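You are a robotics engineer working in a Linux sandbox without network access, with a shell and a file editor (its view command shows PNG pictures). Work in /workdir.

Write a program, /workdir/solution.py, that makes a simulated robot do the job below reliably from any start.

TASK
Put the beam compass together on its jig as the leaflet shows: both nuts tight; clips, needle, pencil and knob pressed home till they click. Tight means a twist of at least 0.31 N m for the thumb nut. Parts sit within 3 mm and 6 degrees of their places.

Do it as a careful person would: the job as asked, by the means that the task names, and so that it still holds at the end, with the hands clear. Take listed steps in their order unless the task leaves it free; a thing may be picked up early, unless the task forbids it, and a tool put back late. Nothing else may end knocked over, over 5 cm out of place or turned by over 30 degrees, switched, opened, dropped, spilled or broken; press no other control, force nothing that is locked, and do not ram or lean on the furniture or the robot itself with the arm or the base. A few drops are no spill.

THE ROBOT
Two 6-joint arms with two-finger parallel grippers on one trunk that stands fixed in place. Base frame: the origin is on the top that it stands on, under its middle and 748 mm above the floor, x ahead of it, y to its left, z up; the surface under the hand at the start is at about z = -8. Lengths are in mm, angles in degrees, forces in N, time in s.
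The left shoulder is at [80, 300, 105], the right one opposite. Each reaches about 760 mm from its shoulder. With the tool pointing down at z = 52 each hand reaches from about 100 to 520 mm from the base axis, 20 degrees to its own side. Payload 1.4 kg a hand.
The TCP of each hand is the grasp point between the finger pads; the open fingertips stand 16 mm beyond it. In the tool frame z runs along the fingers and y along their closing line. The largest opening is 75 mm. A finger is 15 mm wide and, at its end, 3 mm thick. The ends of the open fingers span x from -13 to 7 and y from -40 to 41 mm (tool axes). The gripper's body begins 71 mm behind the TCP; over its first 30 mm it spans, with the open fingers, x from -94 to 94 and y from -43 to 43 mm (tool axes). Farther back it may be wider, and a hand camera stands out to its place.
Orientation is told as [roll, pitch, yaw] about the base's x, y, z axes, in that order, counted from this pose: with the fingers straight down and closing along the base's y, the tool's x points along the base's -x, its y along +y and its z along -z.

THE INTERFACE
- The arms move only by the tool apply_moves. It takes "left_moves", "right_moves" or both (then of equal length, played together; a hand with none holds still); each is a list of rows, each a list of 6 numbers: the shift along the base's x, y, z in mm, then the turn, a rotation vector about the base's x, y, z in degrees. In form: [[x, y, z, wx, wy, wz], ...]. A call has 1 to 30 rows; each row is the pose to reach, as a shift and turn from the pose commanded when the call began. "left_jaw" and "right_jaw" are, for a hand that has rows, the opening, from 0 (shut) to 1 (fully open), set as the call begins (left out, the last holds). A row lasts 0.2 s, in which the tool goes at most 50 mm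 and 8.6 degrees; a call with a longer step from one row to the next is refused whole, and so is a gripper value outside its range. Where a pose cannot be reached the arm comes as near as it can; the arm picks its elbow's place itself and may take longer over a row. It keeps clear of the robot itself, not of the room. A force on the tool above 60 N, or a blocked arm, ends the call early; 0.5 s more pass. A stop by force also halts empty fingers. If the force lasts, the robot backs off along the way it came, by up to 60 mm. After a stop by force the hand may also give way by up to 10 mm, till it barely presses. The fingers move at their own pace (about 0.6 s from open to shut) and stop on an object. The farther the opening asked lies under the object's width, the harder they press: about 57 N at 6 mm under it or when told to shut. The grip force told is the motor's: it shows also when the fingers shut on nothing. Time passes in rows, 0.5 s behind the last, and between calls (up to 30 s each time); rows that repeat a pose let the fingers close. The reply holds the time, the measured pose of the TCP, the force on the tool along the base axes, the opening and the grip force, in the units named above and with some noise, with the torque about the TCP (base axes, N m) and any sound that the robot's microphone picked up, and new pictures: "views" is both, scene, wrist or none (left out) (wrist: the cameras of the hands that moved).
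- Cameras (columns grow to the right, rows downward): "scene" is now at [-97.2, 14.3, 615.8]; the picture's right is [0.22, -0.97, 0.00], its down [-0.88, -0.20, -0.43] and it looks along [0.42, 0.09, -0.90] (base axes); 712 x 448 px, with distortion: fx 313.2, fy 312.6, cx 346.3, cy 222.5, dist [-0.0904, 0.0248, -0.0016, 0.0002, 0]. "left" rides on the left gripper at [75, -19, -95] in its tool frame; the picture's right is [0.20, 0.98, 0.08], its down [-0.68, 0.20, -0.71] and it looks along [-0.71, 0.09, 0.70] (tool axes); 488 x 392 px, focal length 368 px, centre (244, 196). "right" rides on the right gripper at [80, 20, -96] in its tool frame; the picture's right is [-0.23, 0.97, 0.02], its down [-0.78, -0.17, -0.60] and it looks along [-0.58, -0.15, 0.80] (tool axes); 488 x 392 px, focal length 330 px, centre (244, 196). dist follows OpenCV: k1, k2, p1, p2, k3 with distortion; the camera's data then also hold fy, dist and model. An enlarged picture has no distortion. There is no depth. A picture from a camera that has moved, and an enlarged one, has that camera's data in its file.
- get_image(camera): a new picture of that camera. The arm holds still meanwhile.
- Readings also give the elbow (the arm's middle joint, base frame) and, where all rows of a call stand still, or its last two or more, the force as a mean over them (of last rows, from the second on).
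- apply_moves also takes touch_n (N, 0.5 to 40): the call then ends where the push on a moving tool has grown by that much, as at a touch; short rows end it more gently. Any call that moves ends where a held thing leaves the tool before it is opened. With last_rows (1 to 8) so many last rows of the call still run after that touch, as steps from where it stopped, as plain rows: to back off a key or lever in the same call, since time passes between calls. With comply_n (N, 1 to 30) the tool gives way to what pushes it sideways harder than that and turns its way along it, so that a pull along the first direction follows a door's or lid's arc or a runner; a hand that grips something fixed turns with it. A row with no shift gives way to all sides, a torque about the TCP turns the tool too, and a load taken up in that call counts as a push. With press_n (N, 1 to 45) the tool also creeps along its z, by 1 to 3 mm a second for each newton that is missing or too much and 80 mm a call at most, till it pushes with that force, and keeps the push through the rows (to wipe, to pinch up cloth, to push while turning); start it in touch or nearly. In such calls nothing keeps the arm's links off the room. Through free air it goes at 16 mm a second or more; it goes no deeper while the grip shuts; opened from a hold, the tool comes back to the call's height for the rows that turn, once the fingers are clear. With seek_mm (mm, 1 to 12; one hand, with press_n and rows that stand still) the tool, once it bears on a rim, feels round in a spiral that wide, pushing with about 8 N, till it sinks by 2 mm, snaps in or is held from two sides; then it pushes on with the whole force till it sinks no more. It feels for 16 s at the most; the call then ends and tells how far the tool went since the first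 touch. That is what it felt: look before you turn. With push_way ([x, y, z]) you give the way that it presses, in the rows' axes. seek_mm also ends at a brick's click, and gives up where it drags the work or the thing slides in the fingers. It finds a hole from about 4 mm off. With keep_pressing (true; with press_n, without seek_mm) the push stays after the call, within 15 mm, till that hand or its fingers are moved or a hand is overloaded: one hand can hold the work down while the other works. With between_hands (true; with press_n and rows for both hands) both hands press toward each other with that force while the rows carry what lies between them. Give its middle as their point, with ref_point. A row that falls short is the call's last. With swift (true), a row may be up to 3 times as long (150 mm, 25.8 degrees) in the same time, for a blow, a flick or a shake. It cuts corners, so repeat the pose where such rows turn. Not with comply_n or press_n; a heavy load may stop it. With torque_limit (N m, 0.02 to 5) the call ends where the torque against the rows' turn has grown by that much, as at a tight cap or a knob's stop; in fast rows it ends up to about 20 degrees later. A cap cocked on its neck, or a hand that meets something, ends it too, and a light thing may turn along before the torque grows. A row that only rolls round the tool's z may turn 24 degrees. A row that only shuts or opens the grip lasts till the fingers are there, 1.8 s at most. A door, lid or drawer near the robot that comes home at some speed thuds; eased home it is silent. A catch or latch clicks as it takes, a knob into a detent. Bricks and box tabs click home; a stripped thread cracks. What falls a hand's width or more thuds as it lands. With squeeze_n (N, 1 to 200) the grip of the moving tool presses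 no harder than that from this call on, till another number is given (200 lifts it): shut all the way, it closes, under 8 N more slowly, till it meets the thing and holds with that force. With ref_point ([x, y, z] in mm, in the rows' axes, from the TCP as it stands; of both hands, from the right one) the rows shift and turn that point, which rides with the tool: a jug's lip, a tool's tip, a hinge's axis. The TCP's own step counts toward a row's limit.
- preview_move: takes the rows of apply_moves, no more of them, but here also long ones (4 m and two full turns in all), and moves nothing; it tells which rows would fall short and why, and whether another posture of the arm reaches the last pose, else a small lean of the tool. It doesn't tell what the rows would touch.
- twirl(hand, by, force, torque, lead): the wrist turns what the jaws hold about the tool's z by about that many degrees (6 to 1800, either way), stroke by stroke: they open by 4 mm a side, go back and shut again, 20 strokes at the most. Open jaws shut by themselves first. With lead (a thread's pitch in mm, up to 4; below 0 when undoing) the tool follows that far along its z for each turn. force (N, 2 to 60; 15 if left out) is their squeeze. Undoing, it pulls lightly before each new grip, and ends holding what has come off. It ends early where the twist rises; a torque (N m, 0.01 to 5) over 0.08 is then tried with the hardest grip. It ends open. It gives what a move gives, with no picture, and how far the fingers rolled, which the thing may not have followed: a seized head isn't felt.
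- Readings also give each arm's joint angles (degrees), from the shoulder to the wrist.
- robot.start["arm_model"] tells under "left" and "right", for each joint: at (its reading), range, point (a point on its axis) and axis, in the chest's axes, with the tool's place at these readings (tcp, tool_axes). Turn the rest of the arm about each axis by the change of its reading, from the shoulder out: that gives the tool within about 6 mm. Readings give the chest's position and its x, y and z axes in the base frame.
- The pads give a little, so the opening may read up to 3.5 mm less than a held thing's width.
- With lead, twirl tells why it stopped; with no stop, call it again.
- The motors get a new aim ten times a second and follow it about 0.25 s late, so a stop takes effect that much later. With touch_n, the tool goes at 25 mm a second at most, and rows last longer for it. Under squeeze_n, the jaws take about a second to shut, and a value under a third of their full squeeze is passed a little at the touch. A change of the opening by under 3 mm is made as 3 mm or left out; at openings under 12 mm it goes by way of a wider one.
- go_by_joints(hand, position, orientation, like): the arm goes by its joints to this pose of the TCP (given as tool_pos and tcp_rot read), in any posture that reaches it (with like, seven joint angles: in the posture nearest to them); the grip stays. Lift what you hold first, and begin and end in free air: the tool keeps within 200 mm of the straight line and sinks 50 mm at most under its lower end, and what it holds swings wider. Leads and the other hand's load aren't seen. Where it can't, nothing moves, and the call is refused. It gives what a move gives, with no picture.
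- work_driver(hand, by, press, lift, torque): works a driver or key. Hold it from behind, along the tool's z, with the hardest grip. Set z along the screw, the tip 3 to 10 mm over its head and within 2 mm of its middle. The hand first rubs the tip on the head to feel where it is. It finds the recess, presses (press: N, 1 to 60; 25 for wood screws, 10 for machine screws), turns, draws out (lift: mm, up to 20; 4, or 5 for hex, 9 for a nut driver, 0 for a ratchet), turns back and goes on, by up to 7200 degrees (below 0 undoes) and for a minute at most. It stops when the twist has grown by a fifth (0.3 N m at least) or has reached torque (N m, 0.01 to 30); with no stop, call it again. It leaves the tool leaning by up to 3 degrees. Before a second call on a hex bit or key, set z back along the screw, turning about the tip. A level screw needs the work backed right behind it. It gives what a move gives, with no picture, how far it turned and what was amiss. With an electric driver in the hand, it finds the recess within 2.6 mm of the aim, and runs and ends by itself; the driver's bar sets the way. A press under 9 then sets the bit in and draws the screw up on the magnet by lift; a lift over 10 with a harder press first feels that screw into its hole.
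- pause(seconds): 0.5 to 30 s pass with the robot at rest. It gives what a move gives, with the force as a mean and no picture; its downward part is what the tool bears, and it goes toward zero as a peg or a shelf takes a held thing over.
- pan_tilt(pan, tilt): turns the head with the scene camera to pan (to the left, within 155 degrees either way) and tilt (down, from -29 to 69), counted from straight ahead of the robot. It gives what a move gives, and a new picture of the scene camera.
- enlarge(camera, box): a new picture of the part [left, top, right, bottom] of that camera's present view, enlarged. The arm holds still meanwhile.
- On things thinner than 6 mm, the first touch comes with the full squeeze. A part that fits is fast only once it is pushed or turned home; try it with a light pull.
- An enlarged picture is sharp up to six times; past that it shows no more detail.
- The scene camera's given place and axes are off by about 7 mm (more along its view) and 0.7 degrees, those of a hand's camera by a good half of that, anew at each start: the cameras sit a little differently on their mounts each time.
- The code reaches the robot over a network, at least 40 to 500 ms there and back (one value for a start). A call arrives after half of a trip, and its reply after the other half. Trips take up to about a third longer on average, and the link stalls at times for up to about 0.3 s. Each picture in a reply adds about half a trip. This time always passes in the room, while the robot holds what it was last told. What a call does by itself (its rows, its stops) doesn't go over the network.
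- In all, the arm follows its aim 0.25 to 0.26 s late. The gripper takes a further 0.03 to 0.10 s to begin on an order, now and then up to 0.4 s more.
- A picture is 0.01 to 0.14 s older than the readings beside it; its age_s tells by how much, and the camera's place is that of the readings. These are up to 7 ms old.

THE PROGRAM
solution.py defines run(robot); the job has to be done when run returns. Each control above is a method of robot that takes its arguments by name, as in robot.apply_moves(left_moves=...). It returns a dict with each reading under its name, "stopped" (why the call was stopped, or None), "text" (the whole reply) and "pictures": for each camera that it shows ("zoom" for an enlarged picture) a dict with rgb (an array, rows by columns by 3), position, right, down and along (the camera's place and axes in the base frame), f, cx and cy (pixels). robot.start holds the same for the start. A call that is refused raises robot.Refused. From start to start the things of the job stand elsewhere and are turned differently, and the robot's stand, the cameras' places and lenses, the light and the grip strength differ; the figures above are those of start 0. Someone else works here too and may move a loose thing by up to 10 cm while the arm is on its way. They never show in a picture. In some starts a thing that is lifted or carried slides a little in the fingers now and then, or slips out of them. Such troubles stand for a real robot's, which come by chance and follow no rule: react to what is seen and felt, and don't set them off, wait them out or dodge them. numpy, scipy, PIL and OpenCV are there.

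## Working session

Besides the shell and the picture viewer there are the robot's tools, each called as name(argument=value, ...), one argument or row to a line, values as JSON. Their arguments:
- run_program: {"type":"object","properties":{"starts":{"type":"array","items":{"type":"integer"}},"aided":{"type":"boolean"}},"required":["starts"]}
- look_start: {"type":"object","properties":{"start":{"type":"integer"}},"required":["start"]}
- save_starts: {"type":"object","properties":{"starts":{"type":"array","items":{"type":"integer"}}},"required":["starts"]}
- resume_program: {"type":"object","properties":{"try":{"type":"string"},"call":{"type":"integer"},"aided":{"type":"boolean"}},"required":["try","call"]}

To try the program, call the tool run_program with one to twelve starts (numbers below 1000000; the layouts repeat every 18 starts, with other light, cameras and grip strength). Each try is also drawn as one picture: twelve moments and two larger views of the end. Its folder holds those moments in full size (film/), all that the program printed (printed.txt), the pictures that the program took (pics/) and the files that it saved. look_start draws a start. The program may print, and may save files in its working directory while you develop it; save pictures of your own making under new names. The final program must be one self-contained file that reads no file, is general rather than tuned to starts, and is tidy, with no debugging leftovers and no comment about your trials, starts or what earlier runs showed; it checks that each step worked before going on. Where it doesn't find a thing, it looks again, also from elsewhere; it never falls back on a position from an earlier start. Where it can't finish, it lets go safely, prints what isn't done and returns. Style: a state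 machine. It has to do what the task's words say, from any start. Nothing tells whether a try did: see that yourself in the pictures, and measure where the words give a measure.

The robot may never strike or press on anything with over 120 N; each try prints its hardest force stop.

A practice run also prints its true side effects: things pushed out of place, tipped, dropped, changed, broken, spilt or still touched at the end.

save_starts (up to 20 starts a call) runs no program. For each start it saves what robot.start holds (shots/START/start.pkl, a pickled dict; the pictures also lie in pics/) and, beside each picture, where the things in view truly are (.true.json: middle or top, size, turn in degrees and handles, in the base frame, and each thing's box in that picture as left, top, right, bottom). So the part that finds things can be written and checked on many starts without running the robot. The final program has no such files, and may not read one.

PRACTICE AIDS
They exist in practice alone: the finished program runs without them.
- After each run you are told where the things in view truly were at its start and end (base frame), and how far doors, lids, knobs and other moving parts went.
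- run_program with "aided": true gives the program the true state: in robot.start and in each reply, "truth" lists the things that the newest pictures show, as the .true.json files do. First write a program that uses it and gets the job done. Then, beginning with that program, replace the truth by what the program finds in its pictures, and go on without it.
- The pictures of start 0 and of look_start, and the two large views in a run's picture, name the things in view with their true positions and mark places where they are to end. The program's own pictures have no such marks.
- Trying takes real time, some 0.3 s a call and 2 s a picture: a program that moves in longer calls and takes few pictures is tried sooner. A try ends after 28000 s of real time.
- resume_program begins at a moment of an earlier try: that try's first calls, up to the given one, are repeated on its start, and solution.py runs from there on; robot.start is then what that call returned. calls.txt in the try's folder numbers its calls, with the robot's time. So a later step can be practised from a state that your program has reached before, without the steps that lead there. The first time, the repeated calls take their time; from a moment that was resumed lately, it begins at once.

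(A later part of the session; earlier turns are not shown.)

```bash
cd /workdir && wc -l src/*.py && cat src/k_job.py src/j_hands.py
```

```text
   144 src/a_geometry.py
   129 src/b_shapes.py
   196 src/c_parts.py
   247 src/d_vision.py
   233 src/e_belief.py
   316 src/f_eyes.py
   335 src/g_arms.py
   261 src/h_planner.py
   115 src/i_assembly.py
   294 src/j_hands.py
   326 src/k_job.py
  2596 total


# --------------------------------------------------------------------------- the state machine

MOST_SETBACKS = 10
PRESSING_ROOM = Shape([box(45, 100, (80, 300), "paper")], spacing=100)
KIT = {"jig": JIG, "leaflet": LEAFLET, "beam board": BEAM_BOARD, "needle head": NEEDLE_HEAD, "pencil head": PENCIL_HEAD,
       "pencil": PENCIL, "needle": NEEDLE, "pad 1": PAD, "pad 2": PAD, "nut 1": NUT, "nut 2": NUT,
       "clip 1": CLIP, "clip 2": CLIP, "knob": KNOB, "beam": BEAM, "head board": HEAD_BOARD}
BOARD_SEATS = {BEAM: [(48, 0, 17.3)], **dict.fromkeys((NEEDLE, PENCIL), [(-47.3, -117.1, 12), (3.2, -117.1, 12)])}


class State(Enum):
    """Each state's value names the method of Job that does its work and returns the next state."""
    CLEAR_VIEW = "clear_view"
    CHOOSE_STEP = "choose_step"
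    SURVEY = "survey"
    CALIBRATE = "calibrate"
    LOCATE = "locate"
    APPROACH = "approach"
    PLAN = "plan"
    TAKE = "take"
    CARRY = "carry"
    SET_DOWN = "set_down"
    HAND_OVER = "hand_over"
    PUT_BACK = "put_back"
    INSERT = "insert"
    PLACE = "place"
    SCREW = "screw"
    BRACE = "brace"
    PRESS = "press"
    VERIFY = "verify"
    RECOVER = "recover"
    INSPECT = "inspect"
    REPORT = "report"
    DONE = None


@dataclass
class Attempt:
    """What has happened so far in the present step."""
    setbacks: list = field(default_factory=list)
    refuted: list = field(default_factory=list)
    shunned: list = field(default_factory=list)
    stops: int = 0
    origin: np.ndarray = None
    second_chance: bool = False


class Job:
    def __init__(self, robot):
        self.link = Link(robot)
        self.things = {name: Thing(name, kind) for name, kind in KIT.items()}
        self.jig = self.things["jig"]
        self.belief = Belief(list(self.things.values()))
        self.eyes = Eyes(self.link, self.belief)
        self.finder = Finder(self.eyes, self.jig)
        self.room = Room(self.belief, self.eyes, self.jig)
        self.assembly = Assembly(self.things, self.belief, self.eyes)
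        self.hands = {name: Hand(Arm(name, self.link, self.belief, self.room), self.eyes, self.assembly)
                      for name in HANDS}
        self.state, self.todo, self.uncalibrated = State.CLEAR_VIEW, list(STEPS), list(HANDS)
        self.hand, self.move, self.attempt = self.hands["left"], None, Attempt()

    @property
    def step(self):
        return (self.todo or STEPS[-1:])[0]

    @property
    def part(self):
        return self.things[self.step.part]

    def other(self, hand):
        return self.hands[HANDS[hand.name == "left"]]

    def run(self):
        while self.state is not State.DONE:
            try:
                self.state = getattr(self, self.state.value)()
            except Trouble as trouble:
                print(f"{self.state.name}: {trouble}")
                self.attempt.setbacks.append(trouble)
                self.state = State.RECOVER if len(self.attempt.setbacks) <= MOST_SETBACKS + 3 else State.REPORT

    def hands_near(self, point):
        return sorted(self.hands.values(), key=lambda hand: length(ARM_FOOT[hand.name] - point))

    def park_hands(self):
        for hand in self.hands.values():
            hand.park()

    def reachable(self, name, tool):
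        other = self.other(self.hands[name])
        if not other.arm.held():
            other.park()
        return self.hands[name].arm.reaches(tool)

    def seek(self, thing, camera="scene", cells=None, likely=()):
        """Searches for a thing: on its seats on the beam board, then outward from where it was last known."""
        board = self.things["beam board"]
        seats = BOARD_SEATS.get(thing.kind, []) if board.located else []
        likely = [*likely, *(self.belief.pose(board) @ frame(np.array(seat) * self.belief.scale, Z * 90) for seat in seats)]
        cells = cells or cells_near(thing.hint)[:9 if thing.kind.grips and len(self.attempt.setbacks) < 2 else None]
        return self.finder.find(camera, thing, cells, likely, self.attempt.refuted)

    def seek_by_hand(self, thing, likely=()):
        """Searches with the hands' cameras, which see behind what stands in the scene camera's way."""
        for cell in [thing.hint * (1, 1, 0), *cells_near(thing.hint)[:6]]:
            for hand in self.hands_near(cell):
                self.other(hand).park()
                self.finder.tiles.clear()
                if hand.view(cell, 330) and self.seek(thing, hand.name, [cell], likely):
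                    return True
        return False

    def adopt(self, move):
        if move is None:
            raise Unreachable(self.part)
        self.move, self.hand = move, self.hands[move.hand]

    def next_move(self, leeway, giver=None):
        planner = Planner(self.room, self.part, self.step.lift, self.attempt.shunned)
        return planner.first_move(self.assembly.seat(self.step), self.step.fastening == "screw", leeway,
                                  self.attempt.stops, self.reachable, giver)

    def clear_view(self):
        for hand in self.hands.values():
            hand.arm.relax()
            hand.arm.follow([hand.arm.raised(hand.arm.joints, 150), PARKED[hand.name]], 30)
        return State.CHOOSE_STEP

    def choose_step(self):
        if len(self.attempt.setbacks) > MOST_SETBACKS:
            self.park_hands()
            return State.REPORT
        if not self.jig.located:
            return State.SURVEY
        if self.uncalibrated:
            return State.CALIBRATE
        return State.LOCATE if self.todo else State.INSPECT

    def survey(self):
        """Finds the jig and everything around it."""
        self.park_hands()
        self.finder.tiles.clear()
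        self.eyes.turn_head(self.jig.hint)
        self.eyes.balance("scene")
        if not (self.seek(self.jig) or self.seek_by_hand(self.jig)):
            raise Trouble("the jig was not found")
        leaflet = self.things["leaflet"]
        behind = self.belief.pose(self.jig) @ LEAFLET.resting(LEAFLET.rests[0][0], 0, 275 * Y, 1)
        self.belief.put(leaflet, behind, spread((40, 40, 3), (0.5, 0.5, 5)))
        self.eyes.look("scene", [leaflet], border=40)
        for thing in self.things.values():
            if not thing.located:
                side = -1 if thing.kind in (NEEDLE_HEAD, PENCIL_HEAD, PAD, NUT, HEAD_BOARD) else 1
                thing.hint = carry(self.belief.pose(self.jig), 250 * side * X)
                (self.finder.trace_board if thing.kind is HEAD_BOARD else self.seek)(thing)
        return State.CHOOSE_STEP

    def calibrate(self):
        self.park_hands()
        self.hands[self.uncalibrated[0]].calibrate()
        self.uncalibrated.pop(0)
        return State.CHOOSE_STEP

    def locate(self):
        """Makes sure of the jig's place and the part's."""
        for thing in (self.jig, self.part):
            if thing.located and self.eyes.look("scene", [thing], border=30) == [False]:
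                self.belief.lose(thing)
        if not self.jig.located:
            return State.SURVEY
        if not self.part.located:
            self.park_hands()
            self.finder.tiles.clear()
            likely = [self.assembly.seat(self.step) @ frame(Z * self.step.rest)] if self.attempt.origin is not None else []
            if not (self.seek(self.part, likely=likely) or self.seek_by_hand(self.part, likely)):
                self.attempt.refuted.clear()
                raise Trouble(f"the {self.part.name} was not found")
        return State.APPROACH

    def approach(self):
        """Takes a close look at the part, which a former try may have left on its seat."""
        move, spot = self.next_move(leeway=15), self.eyes.corners(self.part).mean(axis=0)
        if move:
            self.adopt(move)
            self.hand.approach(self.part, move)
        else:
            self.park_hands()
            self.hand = next((hand for hand in self.hands_near(spot) if hand.view(spot, 220)), self.hand)
        if not self.finder.confirm(self.hand.name, self.part):
            self.attempt.refuted.append(spot)
            raise Trouble(f"the {self.part.name} is not where it was")
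        if self.assembly.entered(self.step) and self.step.fastening == "press":
            return State.VERIFY
        return State.VERIFY if self.assembly.seated(self.step) and self.step.fastening == "place" else State.PLAN

    def plan(self):
        self.adopt(self.next_move(leeway=2 + len(self.attempt.setbacks)))
        return State.CARRY if self.part.carrier in HANDS else State.TAKE

    def take(self):
        self.hand.grip(self.part, self.move)
        if self.assembly.entered(self.step) and self.step.fastening == "screw":
            return State.SCREW
        self.attempt.origin, self.attempt.second_chance = self.belief.pose(self.part), True
        self.hand.lift(self.part, self.step.lift)
        return State.PLAN

    def carry(self):
        self.hand.hover(moved(self.move.target, Z * self.step.lift) @ inverse(self.part.pose), 25)
        self.hand.inspect_grip(self.part)
        return State(self.move.ending)

    def set_down(self):
        self.hand.set_down(self.part, self.move)
        self.attempt.stops += 1
        if self.attempt.stops > 3:
            raise Trouble(f"the {self.step.part} was set down too often")
        return State.CHOOSE_STEP

    def hand_over(self):
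        giver = self.hand
        self.attempt.stops += 1
        self.adopt(self.next_move(leeway=0.1, giver=giver.name))
        self.hand.grip(self.part, self.move)
        if not self.hand.holds():
            raise Trouble(f"the {self.hand.name} hand missed the {self.step.part}")
        giver.let_go(self.part, 50, self.hand.name)
        self.hand.lift(self.part, 10)
        return State.PLAN

    def put_back(self):
        self.move.target = self.move.place = self.attempt.origin
        self.hand.hover(moved(self.move.target, Z * self.step.lift) @ inverse(self.part.pose), 25)
        return State.SET_DOWN

    def insert(self):
        self.link.clicked = False
        self.hand.insert(self.step)
        return State.SCREW if self.step.fastening == "screw" else State.PLACE

    def place(self):
        self.hand.lower(self.step)
        self.hand.let_go(self.part, self.move.standoff, self.jig)
        return State.VERIFY

    def screw(self):
        self.hand.screw(self.step)
        return State.VERIFY

    def brace(self):
        """The far hand takes hold of the beam."""
        presser, beam = self.hands[self.step.presser], self.things["beam"]
        presser.park()
        kept_free = PRESSING_ROOM, self.assembly.seat(self.step) @ frame(Z * self.part.kind.grips[0][0][2]), 1
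        self.adopt(Planner(self.room, beam).pushing_grip(self.other(presser).name, [kept_free]))
        self.hand.grip(beam, self.move)
        return State.PRESS

    def press(self):
        helper = self.hand
        neighbours = [(shape, pose, 1) for shape, pose in self.eyes.body(helper.name)]
        self.adopt(Planner(self.room, self.part, 0, self.attempt.shunned).pushing_grip(self.step.presser, neighbours))
        self.hand.grip(self.part, self.move)
        self.hand.press(self.step, helper)
        self.hand.let_go(self.part, self.move.standoff, self.jig)
        helper.let_go(self.things["beam"], 25, self.jig)
        if not self.link.clicked:
            raise Trouble(f"the {self.step.part} did not click")
        return State.VERIFY

    def verify(self):
        """A pressed part is home once it has clicked; any other has to be seen on its seat."""
        step = self.step
        pressed = step.fastening == "press" and self.link.clicked
        unpressed = step.fastening == "press" and not pressed
        self.assembly.unsettle()
        self.assembly.expect(step, step.rest * unpressed)
        if self.assembly.watch(step, self.hand.name, "scene") is False and not pressed:
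            raise Missing(self.part)
        if unpressed:
            return State.BRACE
        if not (pressed or self.assembly.seated(step)):
            raise Trouble(f"the {step.part} does not sit well")
        self.todo.pop(0)
        self.attempt, self.link.clicked = Attempt(), False
        return State.CHOOSE_STEP

    def recover(self):
        """Frees the hands from the work, and goes on from what is still in them."""
        trouble = self.attempt.setbacks[-1]
        if len(self.attempt.setbacks) > 1:
            self.attempt.shunned.append((self.hand.name, self.hand.arm.joints))
        for hand in sorted(self.hands.values(), key=lambda each: each is not self.hand):
            hand.withdraw(self.step.lift)
        if self.part.located and self.part.carrier in HANDS:
            self.hand = self.hands[self.part.carrier]
            second_chance, self.attempt.second_chance = self.attempt.second_chance, False
            return State.PLAN if second_chance and len(self.attempt.setbacks) <= MOST_SETBACKS else State.PUT_BACK
        if isinstance(trouble, Missing) and trouble.thing is self.part and self.part.located:
            if isinstance(trouble, Unreachable):
                self.attempt.refuted.append(self.eyes.corners(self.part).mean(axis=0))
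            self.belief.lose(self.part)
        return State.CHOOSE_STEP

    def inspect(self):
        """Looks the finished compass over, with each hand's camera in turn."""
        for hand in self.hands.values():
            self.other(hand).park()
            if hand.view(self.assembly.seat(STEPS[2])[:3, 3], 300):
                self.assembly.unsettle()
                for step in STEPS:
                    self.assembly.watch(step, hand.name)
        self.park_hands()
        self.todo = [step for step in STEPS if not self.assembly.seated(step)]
        return State.REPORT

    def report(self):
        print("Not done: " + ", ".join(step.part for step in self.todo) if self.todo else "The compass is assembled.")
        return State.DONE


def run(robot):
    Job(robot).run()


# --------------------------------------------------------------------------- handling

TIGHT_TORQUE = 0.7  # N m as read, which includes the wrist's friction
SEATED_TORQUE = 0.2
FULL_SQUEEZE, LIGHT_SQUEEZE = 200, 20


def tolerance(axes, shifts, turns):
    return np.kron(np.eye(2), axes[:3, :3]) @ np.sqrt(spread(shifts, turns))


class Hand:
    """What one arm can do, guided by its camera."""

    def __init__(self, arm, eyes, assembly):
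        self.arm, self.eyes, self.assembly = arm, eyes, assembly
        self.name, self.link, self.belief, self.room = arm.hand, arm.link, arm.belief, arm.room

    @property
    def parked(self):
        return np.abs(self.arm.joints - PARKED[self.name]).max() < 5

    def park(self):
        if not self.parked:
            self.arm.travel(PARKED[self.name])

    def withdraw(self, lift):
        """Ends every push, and lifts what the hand carries or else lets go and parks."""
        arm = self.arm
        arm.relax()
        if arm.held() and self.holds():
            arm.slide(moved(arm.pose, Z * lift), 6)
            return
        for thing in arm.held():
            self.belief.lose(thing)
        if not self.parked:
            arm.set_jaw(arm.opening + 11 * self.holds())
            arm.slide(arm.pose @ frame(-Z * 30), 6)
            self.park()

    def hover(self, tool, height, opening=None):
        self.arm.travel(self.arm.raised(self.belief.joints_to_reach(self.name, tool)[0], height), opening)

    def viewpoints(self, point, distance):
        """Joint angles, well clear of everything, at which the camera sees a point from that distance."""
        turns = [rotation(Z * yaw) @ rotation((roll, pitch, 0)) @ FINGERS_DOWN
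                 for yaw in range(-180, 180, 20) for pitch in (-20, 0, 20, 40, 55) for roll in (-25, 0, 25)]
        ahead = carry(self.eyes.mount[self.name], unit((0, -0.15, 1)) * distance)
        tools = np.array([frame(point - turn @ ahead, turn) for turn in turns])
        joints, margins = self.belief.joints_to_reach(self.name, tools)
        joints = thinned(joints[(margins > 8) & (np.abs(joints[:, 0]) < 75)], 60)
        if len(joints):
            probes = self.room.hand_probes(self.name, WIDEST_OPENING)
            joints = joints[self.room.gaps(self.name, joints, probes, self.room.obstacles(self.name), 46) > 45]
        return joints

    def view(self, point, distance):
        """Turns the camera to a point, if the arm can."""
        views = self.viewpoints(point, distance)
        if len(views):
            self.arm.travel(views[np.linalg.norm(views - PARKED[self.name], axis=1).argmin()], WIDEST_OPENING)
        return len(views) > 0

    def calibrate(self):
        """Shows the jig to the camera in postures that differ as much as may be."""
        arm, jig = self.arm, self.assembly.jig
        self.belief.forget_errors(self.name)
        views = np.vstack([self.viewpoints(carry(self.belief.pose(jig), 50 * Z), distance) for distance in (280, 380)])
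        seen, verdicts = [arm.joints], []
        for count in range(min(7, len(views))):
            apart = np.linalg.norm(views[:, None] - np.array(seen), axis=2).min(axis=1)
            seen.append(views[apart.argmax() if count else apart.argmin()])
            arm.travel(seen[-1], 40 if count == 0 else WIDEST_OPENING)
            if count == 0:
                self.eyes.balance(self.name)
                self.eyes.look_at_fingers(self.name)
                arm.set_jaw(WIDEST_OPENING)
            for _ in range(1 + (count < 2)):
                self.belief.doubt_errors(self.name, 0.25 * (count < 3))
                verdicts += self.eyes.look(self.name, [jig], border=40)
        if verdicts[-5:].count(False) > 1:
            raise Trouble(f"the {self.name} camera does not see the jig as it should")

    def aim(self, look, miss, allowed, tries):
        """Looks and corrects by turns until the miss, a step and the point that it is about, is small enough.

        Gives the last miss as a share of what is allowed."""
        for count in range(tries + 1):
            look()
            step, point = miss()
            share = np.abs(np.linalg.solve(allowed, step)).max()
            if share < 1 or count == tries:
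                return share
            self.arm.correct(step, point, allowed)

    def aim_tips(self, look, goal, shifts, turns):
        def miss():
            tips = self.arm.pose @ frame(Z * FINGERTIP)
            return step_between(tips, goal() @ frame(Z * FINGERTIP)), tips[:3, 3]

        if self.aim(look, miss, tolerance(self.arm.pose, shifts, turns), 5) > 2.5:
            raise Trouble(f"the {self.name} hand does not get into place")

    def holds(self):
        return self.arm.opening > 2 and self.link.reading[f"{self.name}_gripper_force"] > 8

    def square(self, thing):
        """Supposes that the jaws have turned a thing flat against themselves, as surely as their opening fits that."""
        point, axis, width, _ = max(thing.kind.grips, key=lambda grip: abs(thing.pose[1, :3] @ grip[1]))
        pinch, across = frame(np.array(point) * self.belief.scale), thing.pose[:3, :3] @ axis
        pose = moved(thing.pose @ pinch, turn=turn_onto(across, Y * across[1]))
        misfit = max(abs(self.arm.opening + 0.8 - width * self.belief.scale) - 0.6, 0)
        doubt = spread((1, 0.4, 1), (0.4, 1.5, 0.4)) + min(misfit, 1) * spread(1.5, 10)
        self.belief.put(thing, moved(pose, -Y * pose[1, 3]) @ inverse(pinch), doubt, self.name)

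    def inspect_grip(self, thing):
        """Sees how the thing sits in the fingers, where it may have slid."""
        for shift, turn in ((1, 1.5), (4, 12)):
            self.belief.stir(thing, shift, turn)
            if self.holds() and self.eyes.look(self.name, [thing]) != [False]:
                return
        raise Trouble(f"the {thing.name} is not in the hand as it should be")

    def look_around(self, thing):
        corners = self.eyes.corners(thing)
        around = [other for other in self.belief.located() if other is not thing and other.kind.shape.clearance(
            carry(inverse(self.belief.pose(other)), corners)).min() < 70]
        for other in around:
            if other.carrier is None and other.kind is not JIG:
                self.belief.stir(other, 1.5, 0.3)
        if around:
            self.eyes.look(self.name, around, corners, 90)

    def approach(self, thing, move):
        """Hovers over a thing and looks at what lies around it."""
        self.arm.relax()
        self.hover(self.belief.pose(thing) @ move.tool @ frame(-Z * move.standoff), 45, max(move.opening, 50))
        self.look_around(thing)

    def grip(self, thing, move):
        def goal(back):
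            return self.belief.pose(thing) @ move.tool @ frame(-Z * back)

        def look():
            if self.eyes.look(self.name, [thing]) == [False]:
                raise Missing(thing)

        if length(step_between(self.arm.pose, goal(move.standoff)) - 45 * np.eye(6)[2]) > 20:
            self.approach(thing, move)
            look()
        self.arm.slide(goal(move.standoff), 8, opening=move.opening)
        self.aim_tips(look, lambda: goal(move.standoff), (2, (move.opening - move.width) / 8, 2), 1.5)
        self.arm.slide(goal(0), 4)
        self.aim_tips(look, lambda: goal(0), (1.2, 1.5, 1), 1.5)
        self.arm.set_jaw(0, squeeze_n=FULL_SQUEEZE)

    def lift(self, thing, height):
        self.belief.hand_over(thing, self.name)
        if thing.kind.flat:
            self.square(thing)
        self.arm.slide(moved(self.arm.pose, Z * height), 6)
        self.inspect_grip(thing)

    def let_go(self, thing, standoff, carrier):
        self.arm.set_jaw(self.arm.opening + 11)
        self.belief.hand_over(thing, carrier)
        self.arm.slide(self.arm.pose @ frame(-Z * standoff), 6)

    def set_down(self, thing, move):
        def goal(height):
            return moved(move.target, Z * height) @ inverse(thing.pose)

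        self.look_around(thing)
        self.arm.slide(goal(6), 6)
        self.aim_tips(lambda: self.look_around(thing), lambda: goal(5), (2.5, 2.5, 2), 2)
        spot = self.belief.pose(thing)[:3, 3]
        self.arm.dip(spot, spot[2] - move.target[2, 3] + 1.5)
        self.let_go(thing, move.standoff, None)
        self.belief.put(thing, moved(move.place, (self.belief.pose(thing) - move.target)[:3, 3]), spread(3, 5))
        self.eyes.look(self.name, [thing])

    def insert(self, step):
        """Aims the held part just over its seat's mouth and dips it in, until it sinks."""
        arm, assembly = self.arm, self.assembly
        top, entry = step.depth * self.belief.scale, np.clip(step.entry, 3, 7)
        entered = top - min(0.35 * step.entry, 4.5)

        def look():
            if assembly.watch(step, self.name) is False:
                self.inspect_grip(assembly.things[step.part])

        def miss():
            nose, away = assembly.nose(step), np.r_[aside[:2], top, 0, 0, aside[2]] - assembly.offset(step)
            return np.kron(np.eye(2), assembly.seat(step)[:3, :3]) @ away - 4 * arm.lowering(nose), nose

        assembly.watch(step, self.name, "scene")
        arm.slide(assembly.tool_for(step, top + 6), 5)
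        for way in (0, 0, Y, -Y, X, -X, Z, -Z):
            aside = 1.3 * np.multiply(way, (*step.play[:2], min(step.play[4], 1.5)))
            assembly.watch(step, "scene")
            allowed = tolerance(assembly.seat(step), (*step.play[:2], 1), step.play[2:])
            allowed[:, 2] = 2 * arm.lowering(assembly.nose(step))
            if self.aim(look, miss, allowed, 14) > 1 and length(miss()[0][:3]) > 3.5:
                raise Trouble(f"the {step.part} does not get over its seat")
            for beyond in (1, 3):
                arm.dip(assembly.nose(step), assembly.height(step) - top + entry + beyond)
                assembly.unsettle()
                self.belief.stir(assembly.things[step.part], 0.3, 0.5)
                look()
                if assembly.height(step) < entered:
                    return
            arm.dip(assembly.nose(step), -4.5)
        raise Trouble(f"the {step.part} does not enter")

    def lower(self, step):
        """Lets the entered part down as far as it goes without force. Where it sticks, the hand leans on it and stirs."""
        for beyond in (-1, 3, 6, 8, 10):
            goal = self.assembly.tool_for(step, step.rest - beyond)
            self.arm.slide(goal, 4, free=False)
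            if beyond > 3:
                self.arm.circle(goal, 0.6 * beyond)
            self.belief.stir(self.assembly.things[step.part], 0.5, 0.5)
            self.assembly.unsettle()
            self.assembly.watch(step, self.name)
            if self.assembly.height(step) < step.rest + (1.8 if step.base == "beam" and beyond < 8 else 3.5):
                return
        raise Trouble(f"the {step.part} sticks on its way down")

    def ring(self, step, height, grip):
        """Joint angles, clockwise, along the longest turn that the hand can make with this grip on the nut."""
        nut = self.assembly.seat(step) @ frame(Z * height)
        poses = np.array([nut @ frame(turn=Z * yaw) @ grip for yaw in range(360, -360, -3)])
        joints, margins = self.belief.joints_to_reach(self.name, poses)
        return max((run[1:] for run in np.split(joints, np.flatnonzero(margins < 2))), key=len)

    def wind(self, step, grip):
        """Turns the held nut as far as the wrist goes. True once it is tight."""
        def ahead():
            ring = self.ring(step, max(self.assembly.height(step) - 1.5, -0.3), grip)
            return ring[ring[:, 5] < self.arm.joints[5] - 2]

        with contextlib.suppress(Stopped):
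            while len(ahead()) > 2 and self.link.moment(self.name)[2] < SEATED_TORQUE:
                self.arm.follow(ahead()[:40], 33, free=False, squeeze_n=LIGHT_SQUEEZE, torque_limit=SEATED_TORQUE)
        for joints in ahead()[:15]:
            self.arm.play([joints] * 2, squeeze_n=FULL_SQUEEZE)
            if self.link.moment(self.name)[2] > TIGHT_TORQUE:
                self.arm.set_jaw(0)
                return True
        return False

    def screw(self, step):
        """Screws the nut down, stroke by stroke, until it is tight on its seat."""
        arm, assembly = self.arm, self.assembly
        grip = inverse(nearest_twin(NUT, self.belief.pose(assembly.things[step.part]), frame(), self.belief.scale)) @ arm.pose
        regrips = [frame(3.5 * Z, rotation(-Y * lean) @ FINGERS_DOWN) @ frame(-Z * FINGERTIP) for lean in range(0, 25, 4)]
        regrip = max(regrips, key=lambda each: min(len(self.ring(step, step.depth + 4, each)), 60))
        for _ in range(40):
            height, start = assembly.height(step), arm.joints[5]
            assembly.expect(step, height)
            tight, grip = self.wind(step, grip), regrip
            assembly.unsettle()
            assembly.expect(step, max(height - (start - arm.joints[5]) / 240, 0))
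            arm.set_jaw(56)
            if assembly.watch(step, self.name) is False:
                raise Missing(assembly.things[step.part])
            if tight and assembly.height(step) < 1.5:
                arm.slide(moved(arm.pose, Z * 22), 6)
                return
            ring = self.ring(step, assembly.height(step) + 1, grip)
            arm.follow(np.vstack([ring[ring[:, 5] > arm.joints[5]][::-1], ring[0]]), 45)
            goal = moved(self.belief.frames(self.name, ring[0])[6], -Z)
            self.aim_tips(lambda: assembly.watch(step, self.name), lambda: goal, (1.2, 2, 1.2), (2, 2, 10))
            arm.set_jaw(0, squeeze_n=LIGHT_SQUEEZE)
            arm.set_jaw(0)
        raise Trouble(f"the {step.part} does not get tight")

    def press(self, step, helper):
        """Pushes the gripped part down ever harder until it clicks, while the helper keeps the beam from tipping."""
        across, up = self.belief.pose(self.assembly.jig)[:3, 1:3].T
        along, start, braced = np.cross(across, up), self.arm.pose, helper.arm.motors
        wrist = helper.arm.windup(braced)[:, 3:]
        for force in range(6, 49, 3):
            brace = 0.3 * force * across * (step.base != "beam") - (10 + 0.5 * force) * up
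            easing = -(along @ wrist) @ (brace @ wrist) / length(along @ wrist) ** 2
            helper.arm.push(braced, brace + along * np.clip(easing, -10, 10))
            joints = self.belief.joints_to_reach(self.name, moved(start, Z * (self.arm.pose - start)[2, 3]))[0]
            self.arm.push(joints, -force * up)
            if self.link.clicked:
                break
        for arm in (self.arm, helper.arm):
            arm.push(arm.motors, np.zeros(3))
```

```bash
cd /workdir && cat src/i_assembly.py src/g_arms.py
```

```text
# --------------------------------------------------------------------------- the assembly

@dataclass
class Step:
    """A part goes down onto its seat on the base.

    depth: how far above the seat it first may touch. entry: how far it then sinks without force.
    play: the misses along x and y, and about x, y and z, that still let it enter.
    """
    part: str
    base: str
    seat: tuple
    depth: float
    entry: float
    play: tuple
    fastening: str = "place"

    @property
    def presser(self):
        return HANDS[self.base == "pencil head" or self.seat[0] > 0]

    @property
    def rest(self):
        return self.depth - self.entry

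    @property
    def lift(self):
        return max(self.depth + 9, 17)


HEADS = ("needle head", "pencil head")
STEPS = [
    Step("needle head", "jig", (-75, 0, 56.2), 7, 7, (0.3, 0.3, 2, 2, 0.8)),
    Step("pencil head", "jig", (75, 0, 56.2), 7, 7, (0.3, 0.3, 2, 2, 0.8)),
    Step("beam", "jig", (0, 0, 77.7), 33.5, 33.5, (1.5, 0.2, 2, 0.8, 0.12)),
    Step("pad 1", "needle head", (0, 0, 37.5), 17.5, 17.5, (0.5, 0.22, 2, 2, 1)),
    Step("pad 2", "pencil head", (0, 0, 37.5), 17.5, 17.5, (0.5, 0.22, 2, 2, 1)),
    Step("nut 1", "needle head", (0, 0, 45.5), 9.5, 2, (0.5, 0.5, 2, 2, 90), "screw"),
    Step("nut 2", "pencil head", (0, 0, 45.5), 9.5, 2, (0.5, 0.5, 2, 2, 90), "screw"),
    Step("clip 1", "beam", (-112, 0, 1.55), 10.2, 8, (0.35, 0.4, 2, 2, 1.2), "press"),
    Step("clip 2", "beam", (112, 0, 1.55), 10.2, 8, (0.35, 0.4, 2, 2, 1.2), "press"),
    Step("needle", "needle head", (0, -30.1, -31.3), 52.8, 50, (0.8, 0.8, 1.5, 1.5, 90), "press"),
    Step("pencil", "pencil head", (0, -30.1, -31.3), 52.8, 50, (0.8, 0.8, 1.5, 1.5, 90), "press"),
    Step("knob", "needle", (0, 0, 96.7), 11.9, 9, (0.5, 0.5, 2, 2, 90), "press"),
]


class Assembly:
    """Knows where each part belongs, and looks how far it is from there."""

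    def __init__(self, things, belief, eyes):
        self.things, self.belief, self.eyes, self.jig = things, belief, eyes, things["jig"]

    def seat(self, step):
        """Where the step's part belongs, by where its base is now."""
        belief, base, jig = self.belief, self.things[step.base], self.belief.pose(self.jig)
        mouth = nearest_twin(base.kind, belief.pose(base), jig, belief.scale)
        mouth = mouth @ frame((step.seat + Z * step.depth) * belief.scale)
        pose = moved(mouth, turn=turn_onto(mouth[:3, 2], jig[:3, 2])) @ frame(-Z * step.depth * belief.scale)
        if step.part == "beam":
            first, second = (carry(inverse(pose) @ belief.pose(self.things[name]), 50 * Z * belief.scale)
                             for name in HEADS)
            pose = pose @ frame(Y * (first + second) / 2, turn_onto(X, (second - first) * (1, 1, 0)))
        return pose

    def offset(self, step):
        """Shift and turn of the step's part from its seat, in the seat's axes."""
        part, seat = self.things[step.part], self.seat(step)
        pose = nearest_twin(part.kind, self.belief.pose(part), seat, self.belief.scale)
        return step_between(frame(), inverse(seat) @ pose)

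    def height(self, step):
        return self.offset(step)[2]

    def entered(self, step):
        offset = self.offset(step)
        return length(offset[:2]) < 3.5 and -5 < offset[2] < step.depth * self.belief.scale and length(offset[3:]) < 12

    def seated(self, step):
        offset = self.offset(step)
        return length(offset[:3]) < 2.5 and length(offset[3:]) < 5.5

    def nose(self, step):
        """The middle of the part's underside."""
        return carry(self.seat(step), self.offset(step)[:3])

    def tool_for(self, step, height):
        """The tool pose that holds the step's part so high above its seat."""
        part, seat = self.things[step.part], self.seat(step) @ frame(Z * height)
        pose = nearest_twin(part.kind, self.belief.pose(part), seat, self.belief.scale)
        return seat @ inverse(pose) @ self.belief.pose(part.carrier)

    def expect(self, step, height=0):
        """Supposes that the part sits so high above its seat."""
        part, pose = self.things[step.part], self.seat(step) @ frame(Z * height)
        doubt = spread((0.5, 0.5, 1), min(2, 60 / part.kind.shape.radius))
        self.belief.put(part, inverse(self.belief.pose(self.jig)) @ pose, doubt, self.jig)

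    def unsettle(self):
        """Allows for what a touch does to the jig and the parts that sit loosely on it."""
        self.belief.loosen(self.jig, spread((0.2, 0.2, 0), (0, 0, 0.07)))
        for thing in self.belief.located():
            if thing.carrier is self.jig:
                self.belief.stir(thing, (0.25, 0.25, 0.05), min(0.7, 25 / thing.kind.shape.radius))

    def watch(self, step, *cameras):
        """Looks at the step's part together with what it goes onto. Tells of the part what Eyes.observe does."""
        part = self.things[step.part]
        points = np.vstack([self.eyes.corners(part), carry(self.seat(step), circle(20, step.depth - 15))])
        names = dict.fromkeys(["jig", *(HEADS if step.part == "beam" else ()), step.base, step.part])
        things = [self.things[name] for name in names]
        verdicts = [self.eyes.look(camera, things, points, 12)[-1] for camera in cameras]
        return max((verdict for verdict in verdicts if verdict is not None), default=None)


# --------------------------------------------------------------------------- moving

JOINT_SIGNS = {"left": np.array([-1, 1, 1, 1, 1, 1]), "right": np.array([1, 1, 1, 1, -1, -1])}
JOINT_ZEROS = np.array([0, -0.12, 90, 90, 90, 0])
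FRICTION_LAG = np.array([0.5, 1.1, 1.05, 0.85, 0.65, 0.65])
SLOWNESS = np.array([0, 0, 0, 0.6, 0.7, 0.7])
SHORT_PULSE_GAIN = np.array([0.3, 0.35, 0.5, 0.3, 0.25, 0.35])
LONG_PULSE_GAIN = np.array([0.8, 1, 1, 0.85, 0.72, 0.8])
STIFFNESS = np.array([1.35, 1.35, 1.35, 0.15, 0.15, 0.15])
PARKED = {"left": np.array([15.0, -15, -20, -12, 0, 0]), "right": np.array([-15.0, -15, -20, -12, 0, 0])}
MOST_ROWS = 30


class Trouble(Exception):
    """A step cannot go on as planned."""


class Stopped(Trouble):
    """The robot ended a move early."""


class Missing(Trouble):
    """A thing is not where it was believed to be."""

    def __init__(self, thing):
        super().__init__(thing)
        self.thing = thing

    def __str__(self):
        return f"the {self.thing.name} is not where it should be"


class Unreachable(Missing):
    """A thing cannot be moved on from where it is believed to be."""

    def __str__(self):
        return f"no hand can bring the {self.thing.name} to its place"


class Link:
    """The robot's controls and its latest readings."""

    def __init__(self, robot):
        self.robot, self.reading, self.clicked = robot, robot.start, False

    def call(self, name, **arguments):
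        try:
            reply = getattr(self.robot, name)(**arguments)
        except self.robot.Refused as refusal:
            raise Trouble(f"{name} was refused: {refusal}") from refusal
        if "left_tool_pos" in reply:
            self.reading = reply
        self.clicked |= bool(re.search("heard.*(snap|click)", reply["text"]))
        return reply

    def tool(self, hand):
        roll, pitch, yaw = self.reading[f"{hand}_tcp_rot"]
        axes = rotation(Z * yaw) @ rotation(Y * pitch) @ rotation(X * roll) @ FINGERS_DOWN
        return frame(self.reading[f"{hand}_tool_pos"], axes)

    def joints(self, hand):
        """The joint readings, made finer by the reading of the tool's place."""
        joints = (np.delete(self.reading[f"{hand}_joint angles"], 2) - JOINT_ZEROS) * JOINT_SIGNS[hand]
        frames = link_frames(hand, joints)
        slopes, miss = joint_slopes(frames, frames[6, :3, 3])[:3], (self.tool(hand) - frames[6])[:3, 3]
        return joints + slopes.T @ np.linalg.solve(slopes @ slopes.T + 9 * np.eye(3), miss)

    def opening(self, hand):
        return self.reading[f"{hand}_opening"]

    def force(self, hand):
        return np.array(self.reading[f"{hand}_wrist_force"])

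    def moment(self, hand):
        return np.array(self.reading[f"{hand}_moment"])


def finger_probes():
    """Balls (x, y, z, radius) over the finger on the side of +y, with the jaws shut."""
    sections = np.array([(*xs, *ys, z) for xs, ys, z in FINGER_SECTIONS])
    balls = []
    for z in (15.8, 13, 9, 4, -2, -9, -17, -26, -36, -47, -59):
        x0, x1, y0, y1 = (np.interp(z, sections[:, 4], column) for column in sections.T[:4])
        xs = np.linspace(x0, x1, 2 + int((x1 - x0) / (6 - z / 10)))
        balls += [(x, y, z, (16 - z) / 20) for x in xs for y in (y0, y1)]
    return np.array(balls)


class Room:
    """Tells how far an arm and its load keep from everything else."""

    FINGER = finger_probes()
    GRIPPER = [(x, y, -88, 22) for x in (-79, -53, -27, -1) for y in (-28, 0, 28)] + [(-44, 0, -130, 42)]

    def __init__(self, belief, eyes, jig):
        self.belief, self.eyes, self.jig = belief, eyes, jig
        self.fixtures = [(MAST, frame(), 1)] + [(PEDESTAL, frame(foot), 1) for foot in ARM_FOOT.values()]

    def table(self):
        return self.belief.pose(self.jig) if self.jig.located else frame()

    def obstacles(self, hand, ignored=(), with_arm=True):
        things = [(thing.kind.shape, self.belief.pose(thing), self.belief.size(thing))
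                  for thing in self.belief.located() if (hand is None or thing.carrier != hand) and thing not in ignored]
        other_arm = [(shape, pose, 1) for other in HANDS if other != hand for shape, pose in self.eyes.body(other)]
        return things + self.fixtures + (other_arm if with_arm else [])

    def hand_probes(self, hand, opening):
        camera = carry(self.eyes.mount[hand], -14 * Z)
        bracket = [(*(camera * (share, share, 1)), radius) for share, radius in ((0.3, 20), (0.6, 22), (1, 30))]
        finger = self.FINGER + np.multiply.outer(opening, [(0, 0.5, 0, 0)])
        body = np.zeros(finger.shape[:-2] + (1, 1)) + (self.GRIPPER + bracket)
        return np.concatenate([finger, finger * (1, -1, 1, 1), body], axis=-2)

    def load_probes(self, thing, pose):
        points = carry(pose, thinned(thing.kind.shape.points, 120) * self.belief.scale)
        return np.c_[points, np.zeros(len(points))]

    def distances(self, points, obstacles, reach):
        """Distance of each point from the table and the obstacles; exact up to its reach."""
        nearest, reach = carry(inverse(self.table()), points)[:, 2], np.float32(reach)
        low, high = points.min(axis=0), points.max(axis=0)
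        for shape, pose, size in obstacles:
            middle = carry(pose, shape.middle * size)
            if length(middle - np.clip(middle, low, high)) < shape.radius * size + reach.max():
                local = np.float32(carry(inverse(pose), points) / size)
                outside = np.maximum.reduce([*(np.abs(local - shape.middle) - (shape.high - shape.low) / 2).T])
                near = np.flatnonzero(outside * size < reach)
                for solid in shape.solids if len(near) else ():
                    nearest[near] = np.minimum(nearest[near], solid.distance(local[near]) * size)
        return nearest

    def gaps(self, hand, joints, probes, obstacles, widest):
        """The narrowest gap at each row of joint angles; exact up to the widest that matters."""
        frames, points, radii = self.belief.frames(hand, np.atleast_2d(joints)), [], []
        for link, balls in {6: probes, **ARM_PROBES}.items():
            points.append(balls[..., :3] @ frames[:, link, :3, :3].transpose(0, 2, 1) + frames[:, link, None, :3, 3])
            radii.append(np.broadcast_to(balls[..., 3], points[-1].shape[:2]))
        points, radii = np.hstack(points).reshape(-1, 3), np.hstack(radii).ravel()
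        return (self.distances(points, obstacles, radii + widest) - radii).reshape(len(frames), -1).min(axis=1)


class Arm:
    """Moves one arm to true poses, leading each joint by the lag that its friction causes."""

    def __init__(self, hand, link, belief, room):
        self.hand, self.link, self.belief, self.room = hand, link, belief, room
        self.told, self.ways = link.tool(hand), np.zeros(6)
        self.lags = {way: FRICTION_LAG.copy() for way in (-1, 1)}
        belief.read_joints(hand, link.joints(hand))

    @property
    def joints(self):
        return self.belief.links[self.hand]

    @property
    def motors(self):
        return self.belief.joints[self.hand]

    @property
    def pose(self):
        return self.belief.pose(self.hand)

    @property
    def opening(self):
        return self.link.opening(self.hand)

    def held(self):
        return [thing for thing in self.belief.located() if thing.carrier == self.hand]

    def call(self, name, **arguments):
        reply = self.link.call(name, **arguments)
        self.belief.read_joints(self.hand, self.link.joints(self.hand))
        return reply

    def relax(self):
        """Tells the arm to stay where it is, which ends every push and makes its commanded pose known."""
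        reading, told = self.link.reading, self.link.tool(self.hand)
        self.call("go_by_joints", hand=self.hand, position=reading[f"{self.hand}_tool_pos"],
                  orientation=reading[f"{self.hand}_tcp_rot"], like=reading[f"{self.hand}_joint angles"])
        self.told = told

    def rows(self, poses):
        """Poses as rows that count from the commanded pose, their turns running on beyond half a circle."""
        rows = [np.zeros(6)]
        for pose in poses:
            row = step_between(self.told, pose)
            beyond = row - np.r_[0, 0, 0, 360 * unit(row[3:])]
            rows.append(min(row, beyond, key=lambda each: length(each - rows[-1])))
        return {f"{self.hand}_moves": np.array(rows[1:]).tolist()}

    def play(self, commands, opening=None, **options):
        """Commands these joint angles, one row each."""
        if opening is not None:
            options[f"{self.hand}_jaw"] = float(np.clip(opening / WIDEST_OPENING, 0, 1))
        poses = tool_pose(self.hand, np.clip(commands, *JOINT_RANGE.T))
        for part in np.array_split(poses, math.ceil(len(poses) / MOST_ROWS)):
            steps = [step_between(*pair) for pair in zip([self.told, *part], part)]
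            swift = any(length(step[:3]) > 48 or length(step[3:]) > 8.2 for step in steps)
            reply = self.call("apply_moves", **self.rows(part), swift=swift, **options)
            self.told = part[-1]
            if reply["stopped"] or "short" in reply["text"]:
                self.relax()
                raise Stopped(f"the {self.hand} arm did not get there: {reply['stopped'] or 'out of reach'}")
        return reply

    def reaches(self, tool):
        """Whether the robot itself finds this tool pose clear of its body."""
        goal = self.belief.joints_to_reach(self.hand, tool)[0]
        poses = tool_pose(self.hand, np.vstack([np.linspace(self.motors, self.raised(goal, 80), 7), goal]))
        return not re.search(r"short: row [\d, ]*8", self.link.call("preview_move", **self.rows(poses))["text"])

    def lead(self):
        return self.ways * np.where(self.ways > 0, self.lags[1], self.lags[-1])

    def resting(self, steps=0):
        """A command that leaves the motors at rest so far from where they are, at the end of their slack."""
        return self.motors + steps + 0.3 * self.lead()

    def set_jaw(self, opening, **options):
        self.play([self.resting()] * 3, opening, **options)

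    def follow(self, waypoints, pace, opening=None, free=True, **options):
        """Goes through these joint angles at a pace in mm per row."""
        corners = np.vstack([self.joints, waypoints])
        fine = np.vstack([np.linspace(a, b, 9)[1:] for a, b in zip(corners, corners[1:])])
        fine = np.vstack([corners[:1], fine])
        poses = tool_pose(self.hand, fine)
        shifts, turns = np.linalg.norm([step_between(*pair).reshape(2, 3) for pair in zip(poses, poses[1:])], axis=2).T
        spans = np.maximum(shifts, 4.8 * np.maximum(turns, np.abs(np.diff(fine, axis=0)).max(axis=1)))
        way = np.r_[0, np.cumsum(spans + 1e-6)]
        shares = np.linspace(0, 1, math.ceil(1.2 * way[-1] / pace) + 1)[1:]
        shares -= 0.2 * np.sin(2 * np.pi * shares) / (2 * np.pi)
        path = np.array([np.interp(shares * way[-1], way, column) for column in fine.T]).T
        commands, reached, idle, dwell = [], self.joints, np.full(6, np.inf), 4 if pace > 12 else 2
        for joints in [*path, *[path[-1]] * (dwell + 1)]:
            step = np.where(np.abs(joints - reached) > np.where(idle, 0.15, 0.03), joints - reached, 0)
            self.ways, reached, idle = np.where(step, np.sign(step), self.ways), reached + step, np.where(step, 0, idle + 1)
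            motors = np.where(idle < np.inf, reached + self.ways * BACKLASH, self.motors)
            commands.append(motors + np.where(idle > dwell, 0.3, 1) * self.lead() + np.clip(SLOWNESS * step, -1, 1))
        self.play(commands, opening, **options)
        if free:
            self.learn(0.6 * (idle <= dwell + 2) * (reached - self.joints) * self.ways)

    def slide(self, goal, pace=5, **options):
        """Moves the tool along a straight line."""
        count = 1 + int(length(step_between(self.pose, goal)) / 12)
        poses = np.array([blend(self.pose, goal, k / count) for k in range(1, count + 1)])
        joints = np.clip(self.belief.joints_to_reach(self.hand, poses)[0], *(JOINT_RANGE + (1, -1)).T)
        self.follow(joints, pace, **options)

    def circle(self, goal, radius):
        """Leads the command once round a pose, which pulls a caught tool gently to all sides."""
        poses = np.array([*(moved(goal, shift) for shift in circle(radius, 0, sides=10)), goal])
        self.play(self.belief.joints_to_reach(self.hand, poses)[0])

    def raised(self, joints, height):
        """Joint angles with the wrist higher and nearer to the shoulder, the tool turned as little as may be."""
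        pose = tool_pose(self.hand, joints)
        outward = (link_frames(self.hand, joints)[3, :3, 3] - ARM_FOOT[self.hand]) * (1, 1, 0)
        inward = np.clip((length(outward) - 280) / 200, 0, 1) * max(height - 50, 0)
        return np.clip(joints_for(self.hand, moved(pose, Z * height - unit(outward) * inward))[0],
                       *(JOINT_RANGE + (3, -3)).T)

    def travel(self, goal, opening=None):
        """Goes to joint angles through free air, rising as far as is needed."""
        probes = [self.room.hand_probes(self.hand, max(self.opening, opening or 0))]
        probes = np.vstack(probes + [self.room.load_probes(thing, thing.pose) for thing in self.held()])
        obstacles = self.room.obstacles(self.hand)
        ends, routes = self.room.gaps(self.hand, [self.joints, goal], probes, obstacles, 30), []
        for height in (0, 40, 80, 130, 190, 260):
            corners = [self.joints, *(self.raised(end, height) for end in (self.joints, goal) if height), goal]
            path = np.vstack([np.linspace(a, b, 3 + int(np.abs(b - a).max() / 3)) for a, b in zip(corners, corners[1:])])
            places = tool_pose(self.hand, path)[:, :3, 3]
            wanted = [gap - 1 + 0.3 * np.linalg.norm((places - end) * (1, 1, 0.1), axis=1)
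                      for gap, end in zip(ends, places[[0, -1]])]
            gaps = self.room.gaps(self.hand, path, probes, obstacles, 30)
            routes.append((max((np.minimum(np.minimum(*wanted), 25) - gaps).max(), 0), height, gaps.min(), corners[1:]))
            if routes[-1][0] == 0:
                break
        _, _, narrowest, corners = min(routes)
        if narrowest < min(ends.min() - 2, 4):
            raise Trouble(f"the {self.hand} arm has no free way")
        self.follow(corners, 33, opening)

    def nudge(self, steps):
        """Turns the joints by small steps, with pulses just beyond their friction."""
        before, moving, short = self.motors, steps != 0, np.abs(steps) < 0.3
        self.ways = np.where(moving, np.sign(steps), self.ways)
        gain, rest = np.where(short, SHORT_PULSE_GAIN, LONG_PULSE_GAIN), self.resting(steps)
        extra = np.minimum(np.abs(steps) * (1 / gain - 1), np.where(short, 1.2, 0.2))
        pulse = np.where(moving, before + steps + self.lead() + self.ways * extra, rest)
        self.play([pulse] + [np.where(short, rest, pulse)] * (0 if short.all() else 3) + [rest])
        self.learn(moving * (before + steps - self.motors) * self.ways * np.where(short, 1.2, 0.7))

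    def learn(self, shortfall):
        for way, lags in self.lags.items():
            lags += (self.ways == way) * np.clip(shortfall, -0.5, 0.5)
            np.clip(lags, 0.1, 2 * FRICTION_LAG + 0.3, out=lags)

    def correct(self, miss, point, tolerance):
        """Takes away a small shift and turn of a point on the tool, sparing the joints that cannot step so finely."""
        slopes = joint_slopes(self.belief.frames(self.hand, self.joints), point)
        slopes, miss, choices = np.linalg.solve(tolerance, slopes), np.linalg.solve(tolerance, miss), []
        scatter = np.sum(slopes ** 2, axis=0) * np.array([0.12, 0.12, 0.14, 0.05, 0.05, 0.08]) ** 2
        for used in list(itertools.product((0, 1), repeat=6))[1:]:
            steps = np.linalg.solve((slopes * used).T @ (slopes * used) + 0.02 * np.eye(6), (slopes * used).T @ miss)
            choices.append((np.sum((slopes @ steps - miss) ** 2) + scatter @ used, steps))
        steps = min(choices, key=lambda each: each[0])[1]
        if np.abs(steps).max() > 2.5:
            self.follow([self.joints + steps], 4)
        else:
            self.nudge(0.85 * steps)

    def lowering(self, point):
        """How a point on the tool moves, for each mm that it sinks, when the shoulder alone lowers it."""
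        slopes = joint_slopes(self.belief.frames(self.hand, self.joints), point)[:, 1]
        return slopes / -slopes[2]

    def dip(self, point, depth, pace=2):
        """Lowers or lifts a point with the shoulder alone, so that the other joints keep their aim."""
        self.follow([self.joints + np.eye(6)[1] * length(self.lowering(point)[3:]) * depth], pace, free=depth < 0)

    def windup(self, joints):
        """How far beyond its place each joint is told to go, per newton with which the fingertips push each way."""
        frames = self.belief.frames(self.hand, joints)
        return np.degrees(joint_slopes(frames, carry(frames[6], 10 * Z))[:3]) / 1000 / STIFFNESS

    def push(self, joints, force):
        """Winds the joints up, or back, until the tool pushes with this force."""
        start, goal = joints_for(self.hand, self.told)[0], joints + force @ self.windup(joints)
        ramp = np.linspace(start, goal, 2 + int(np.abs(goal - start).max() / 2.5))
        self.play([*ramp[1:], goal, goal])
```

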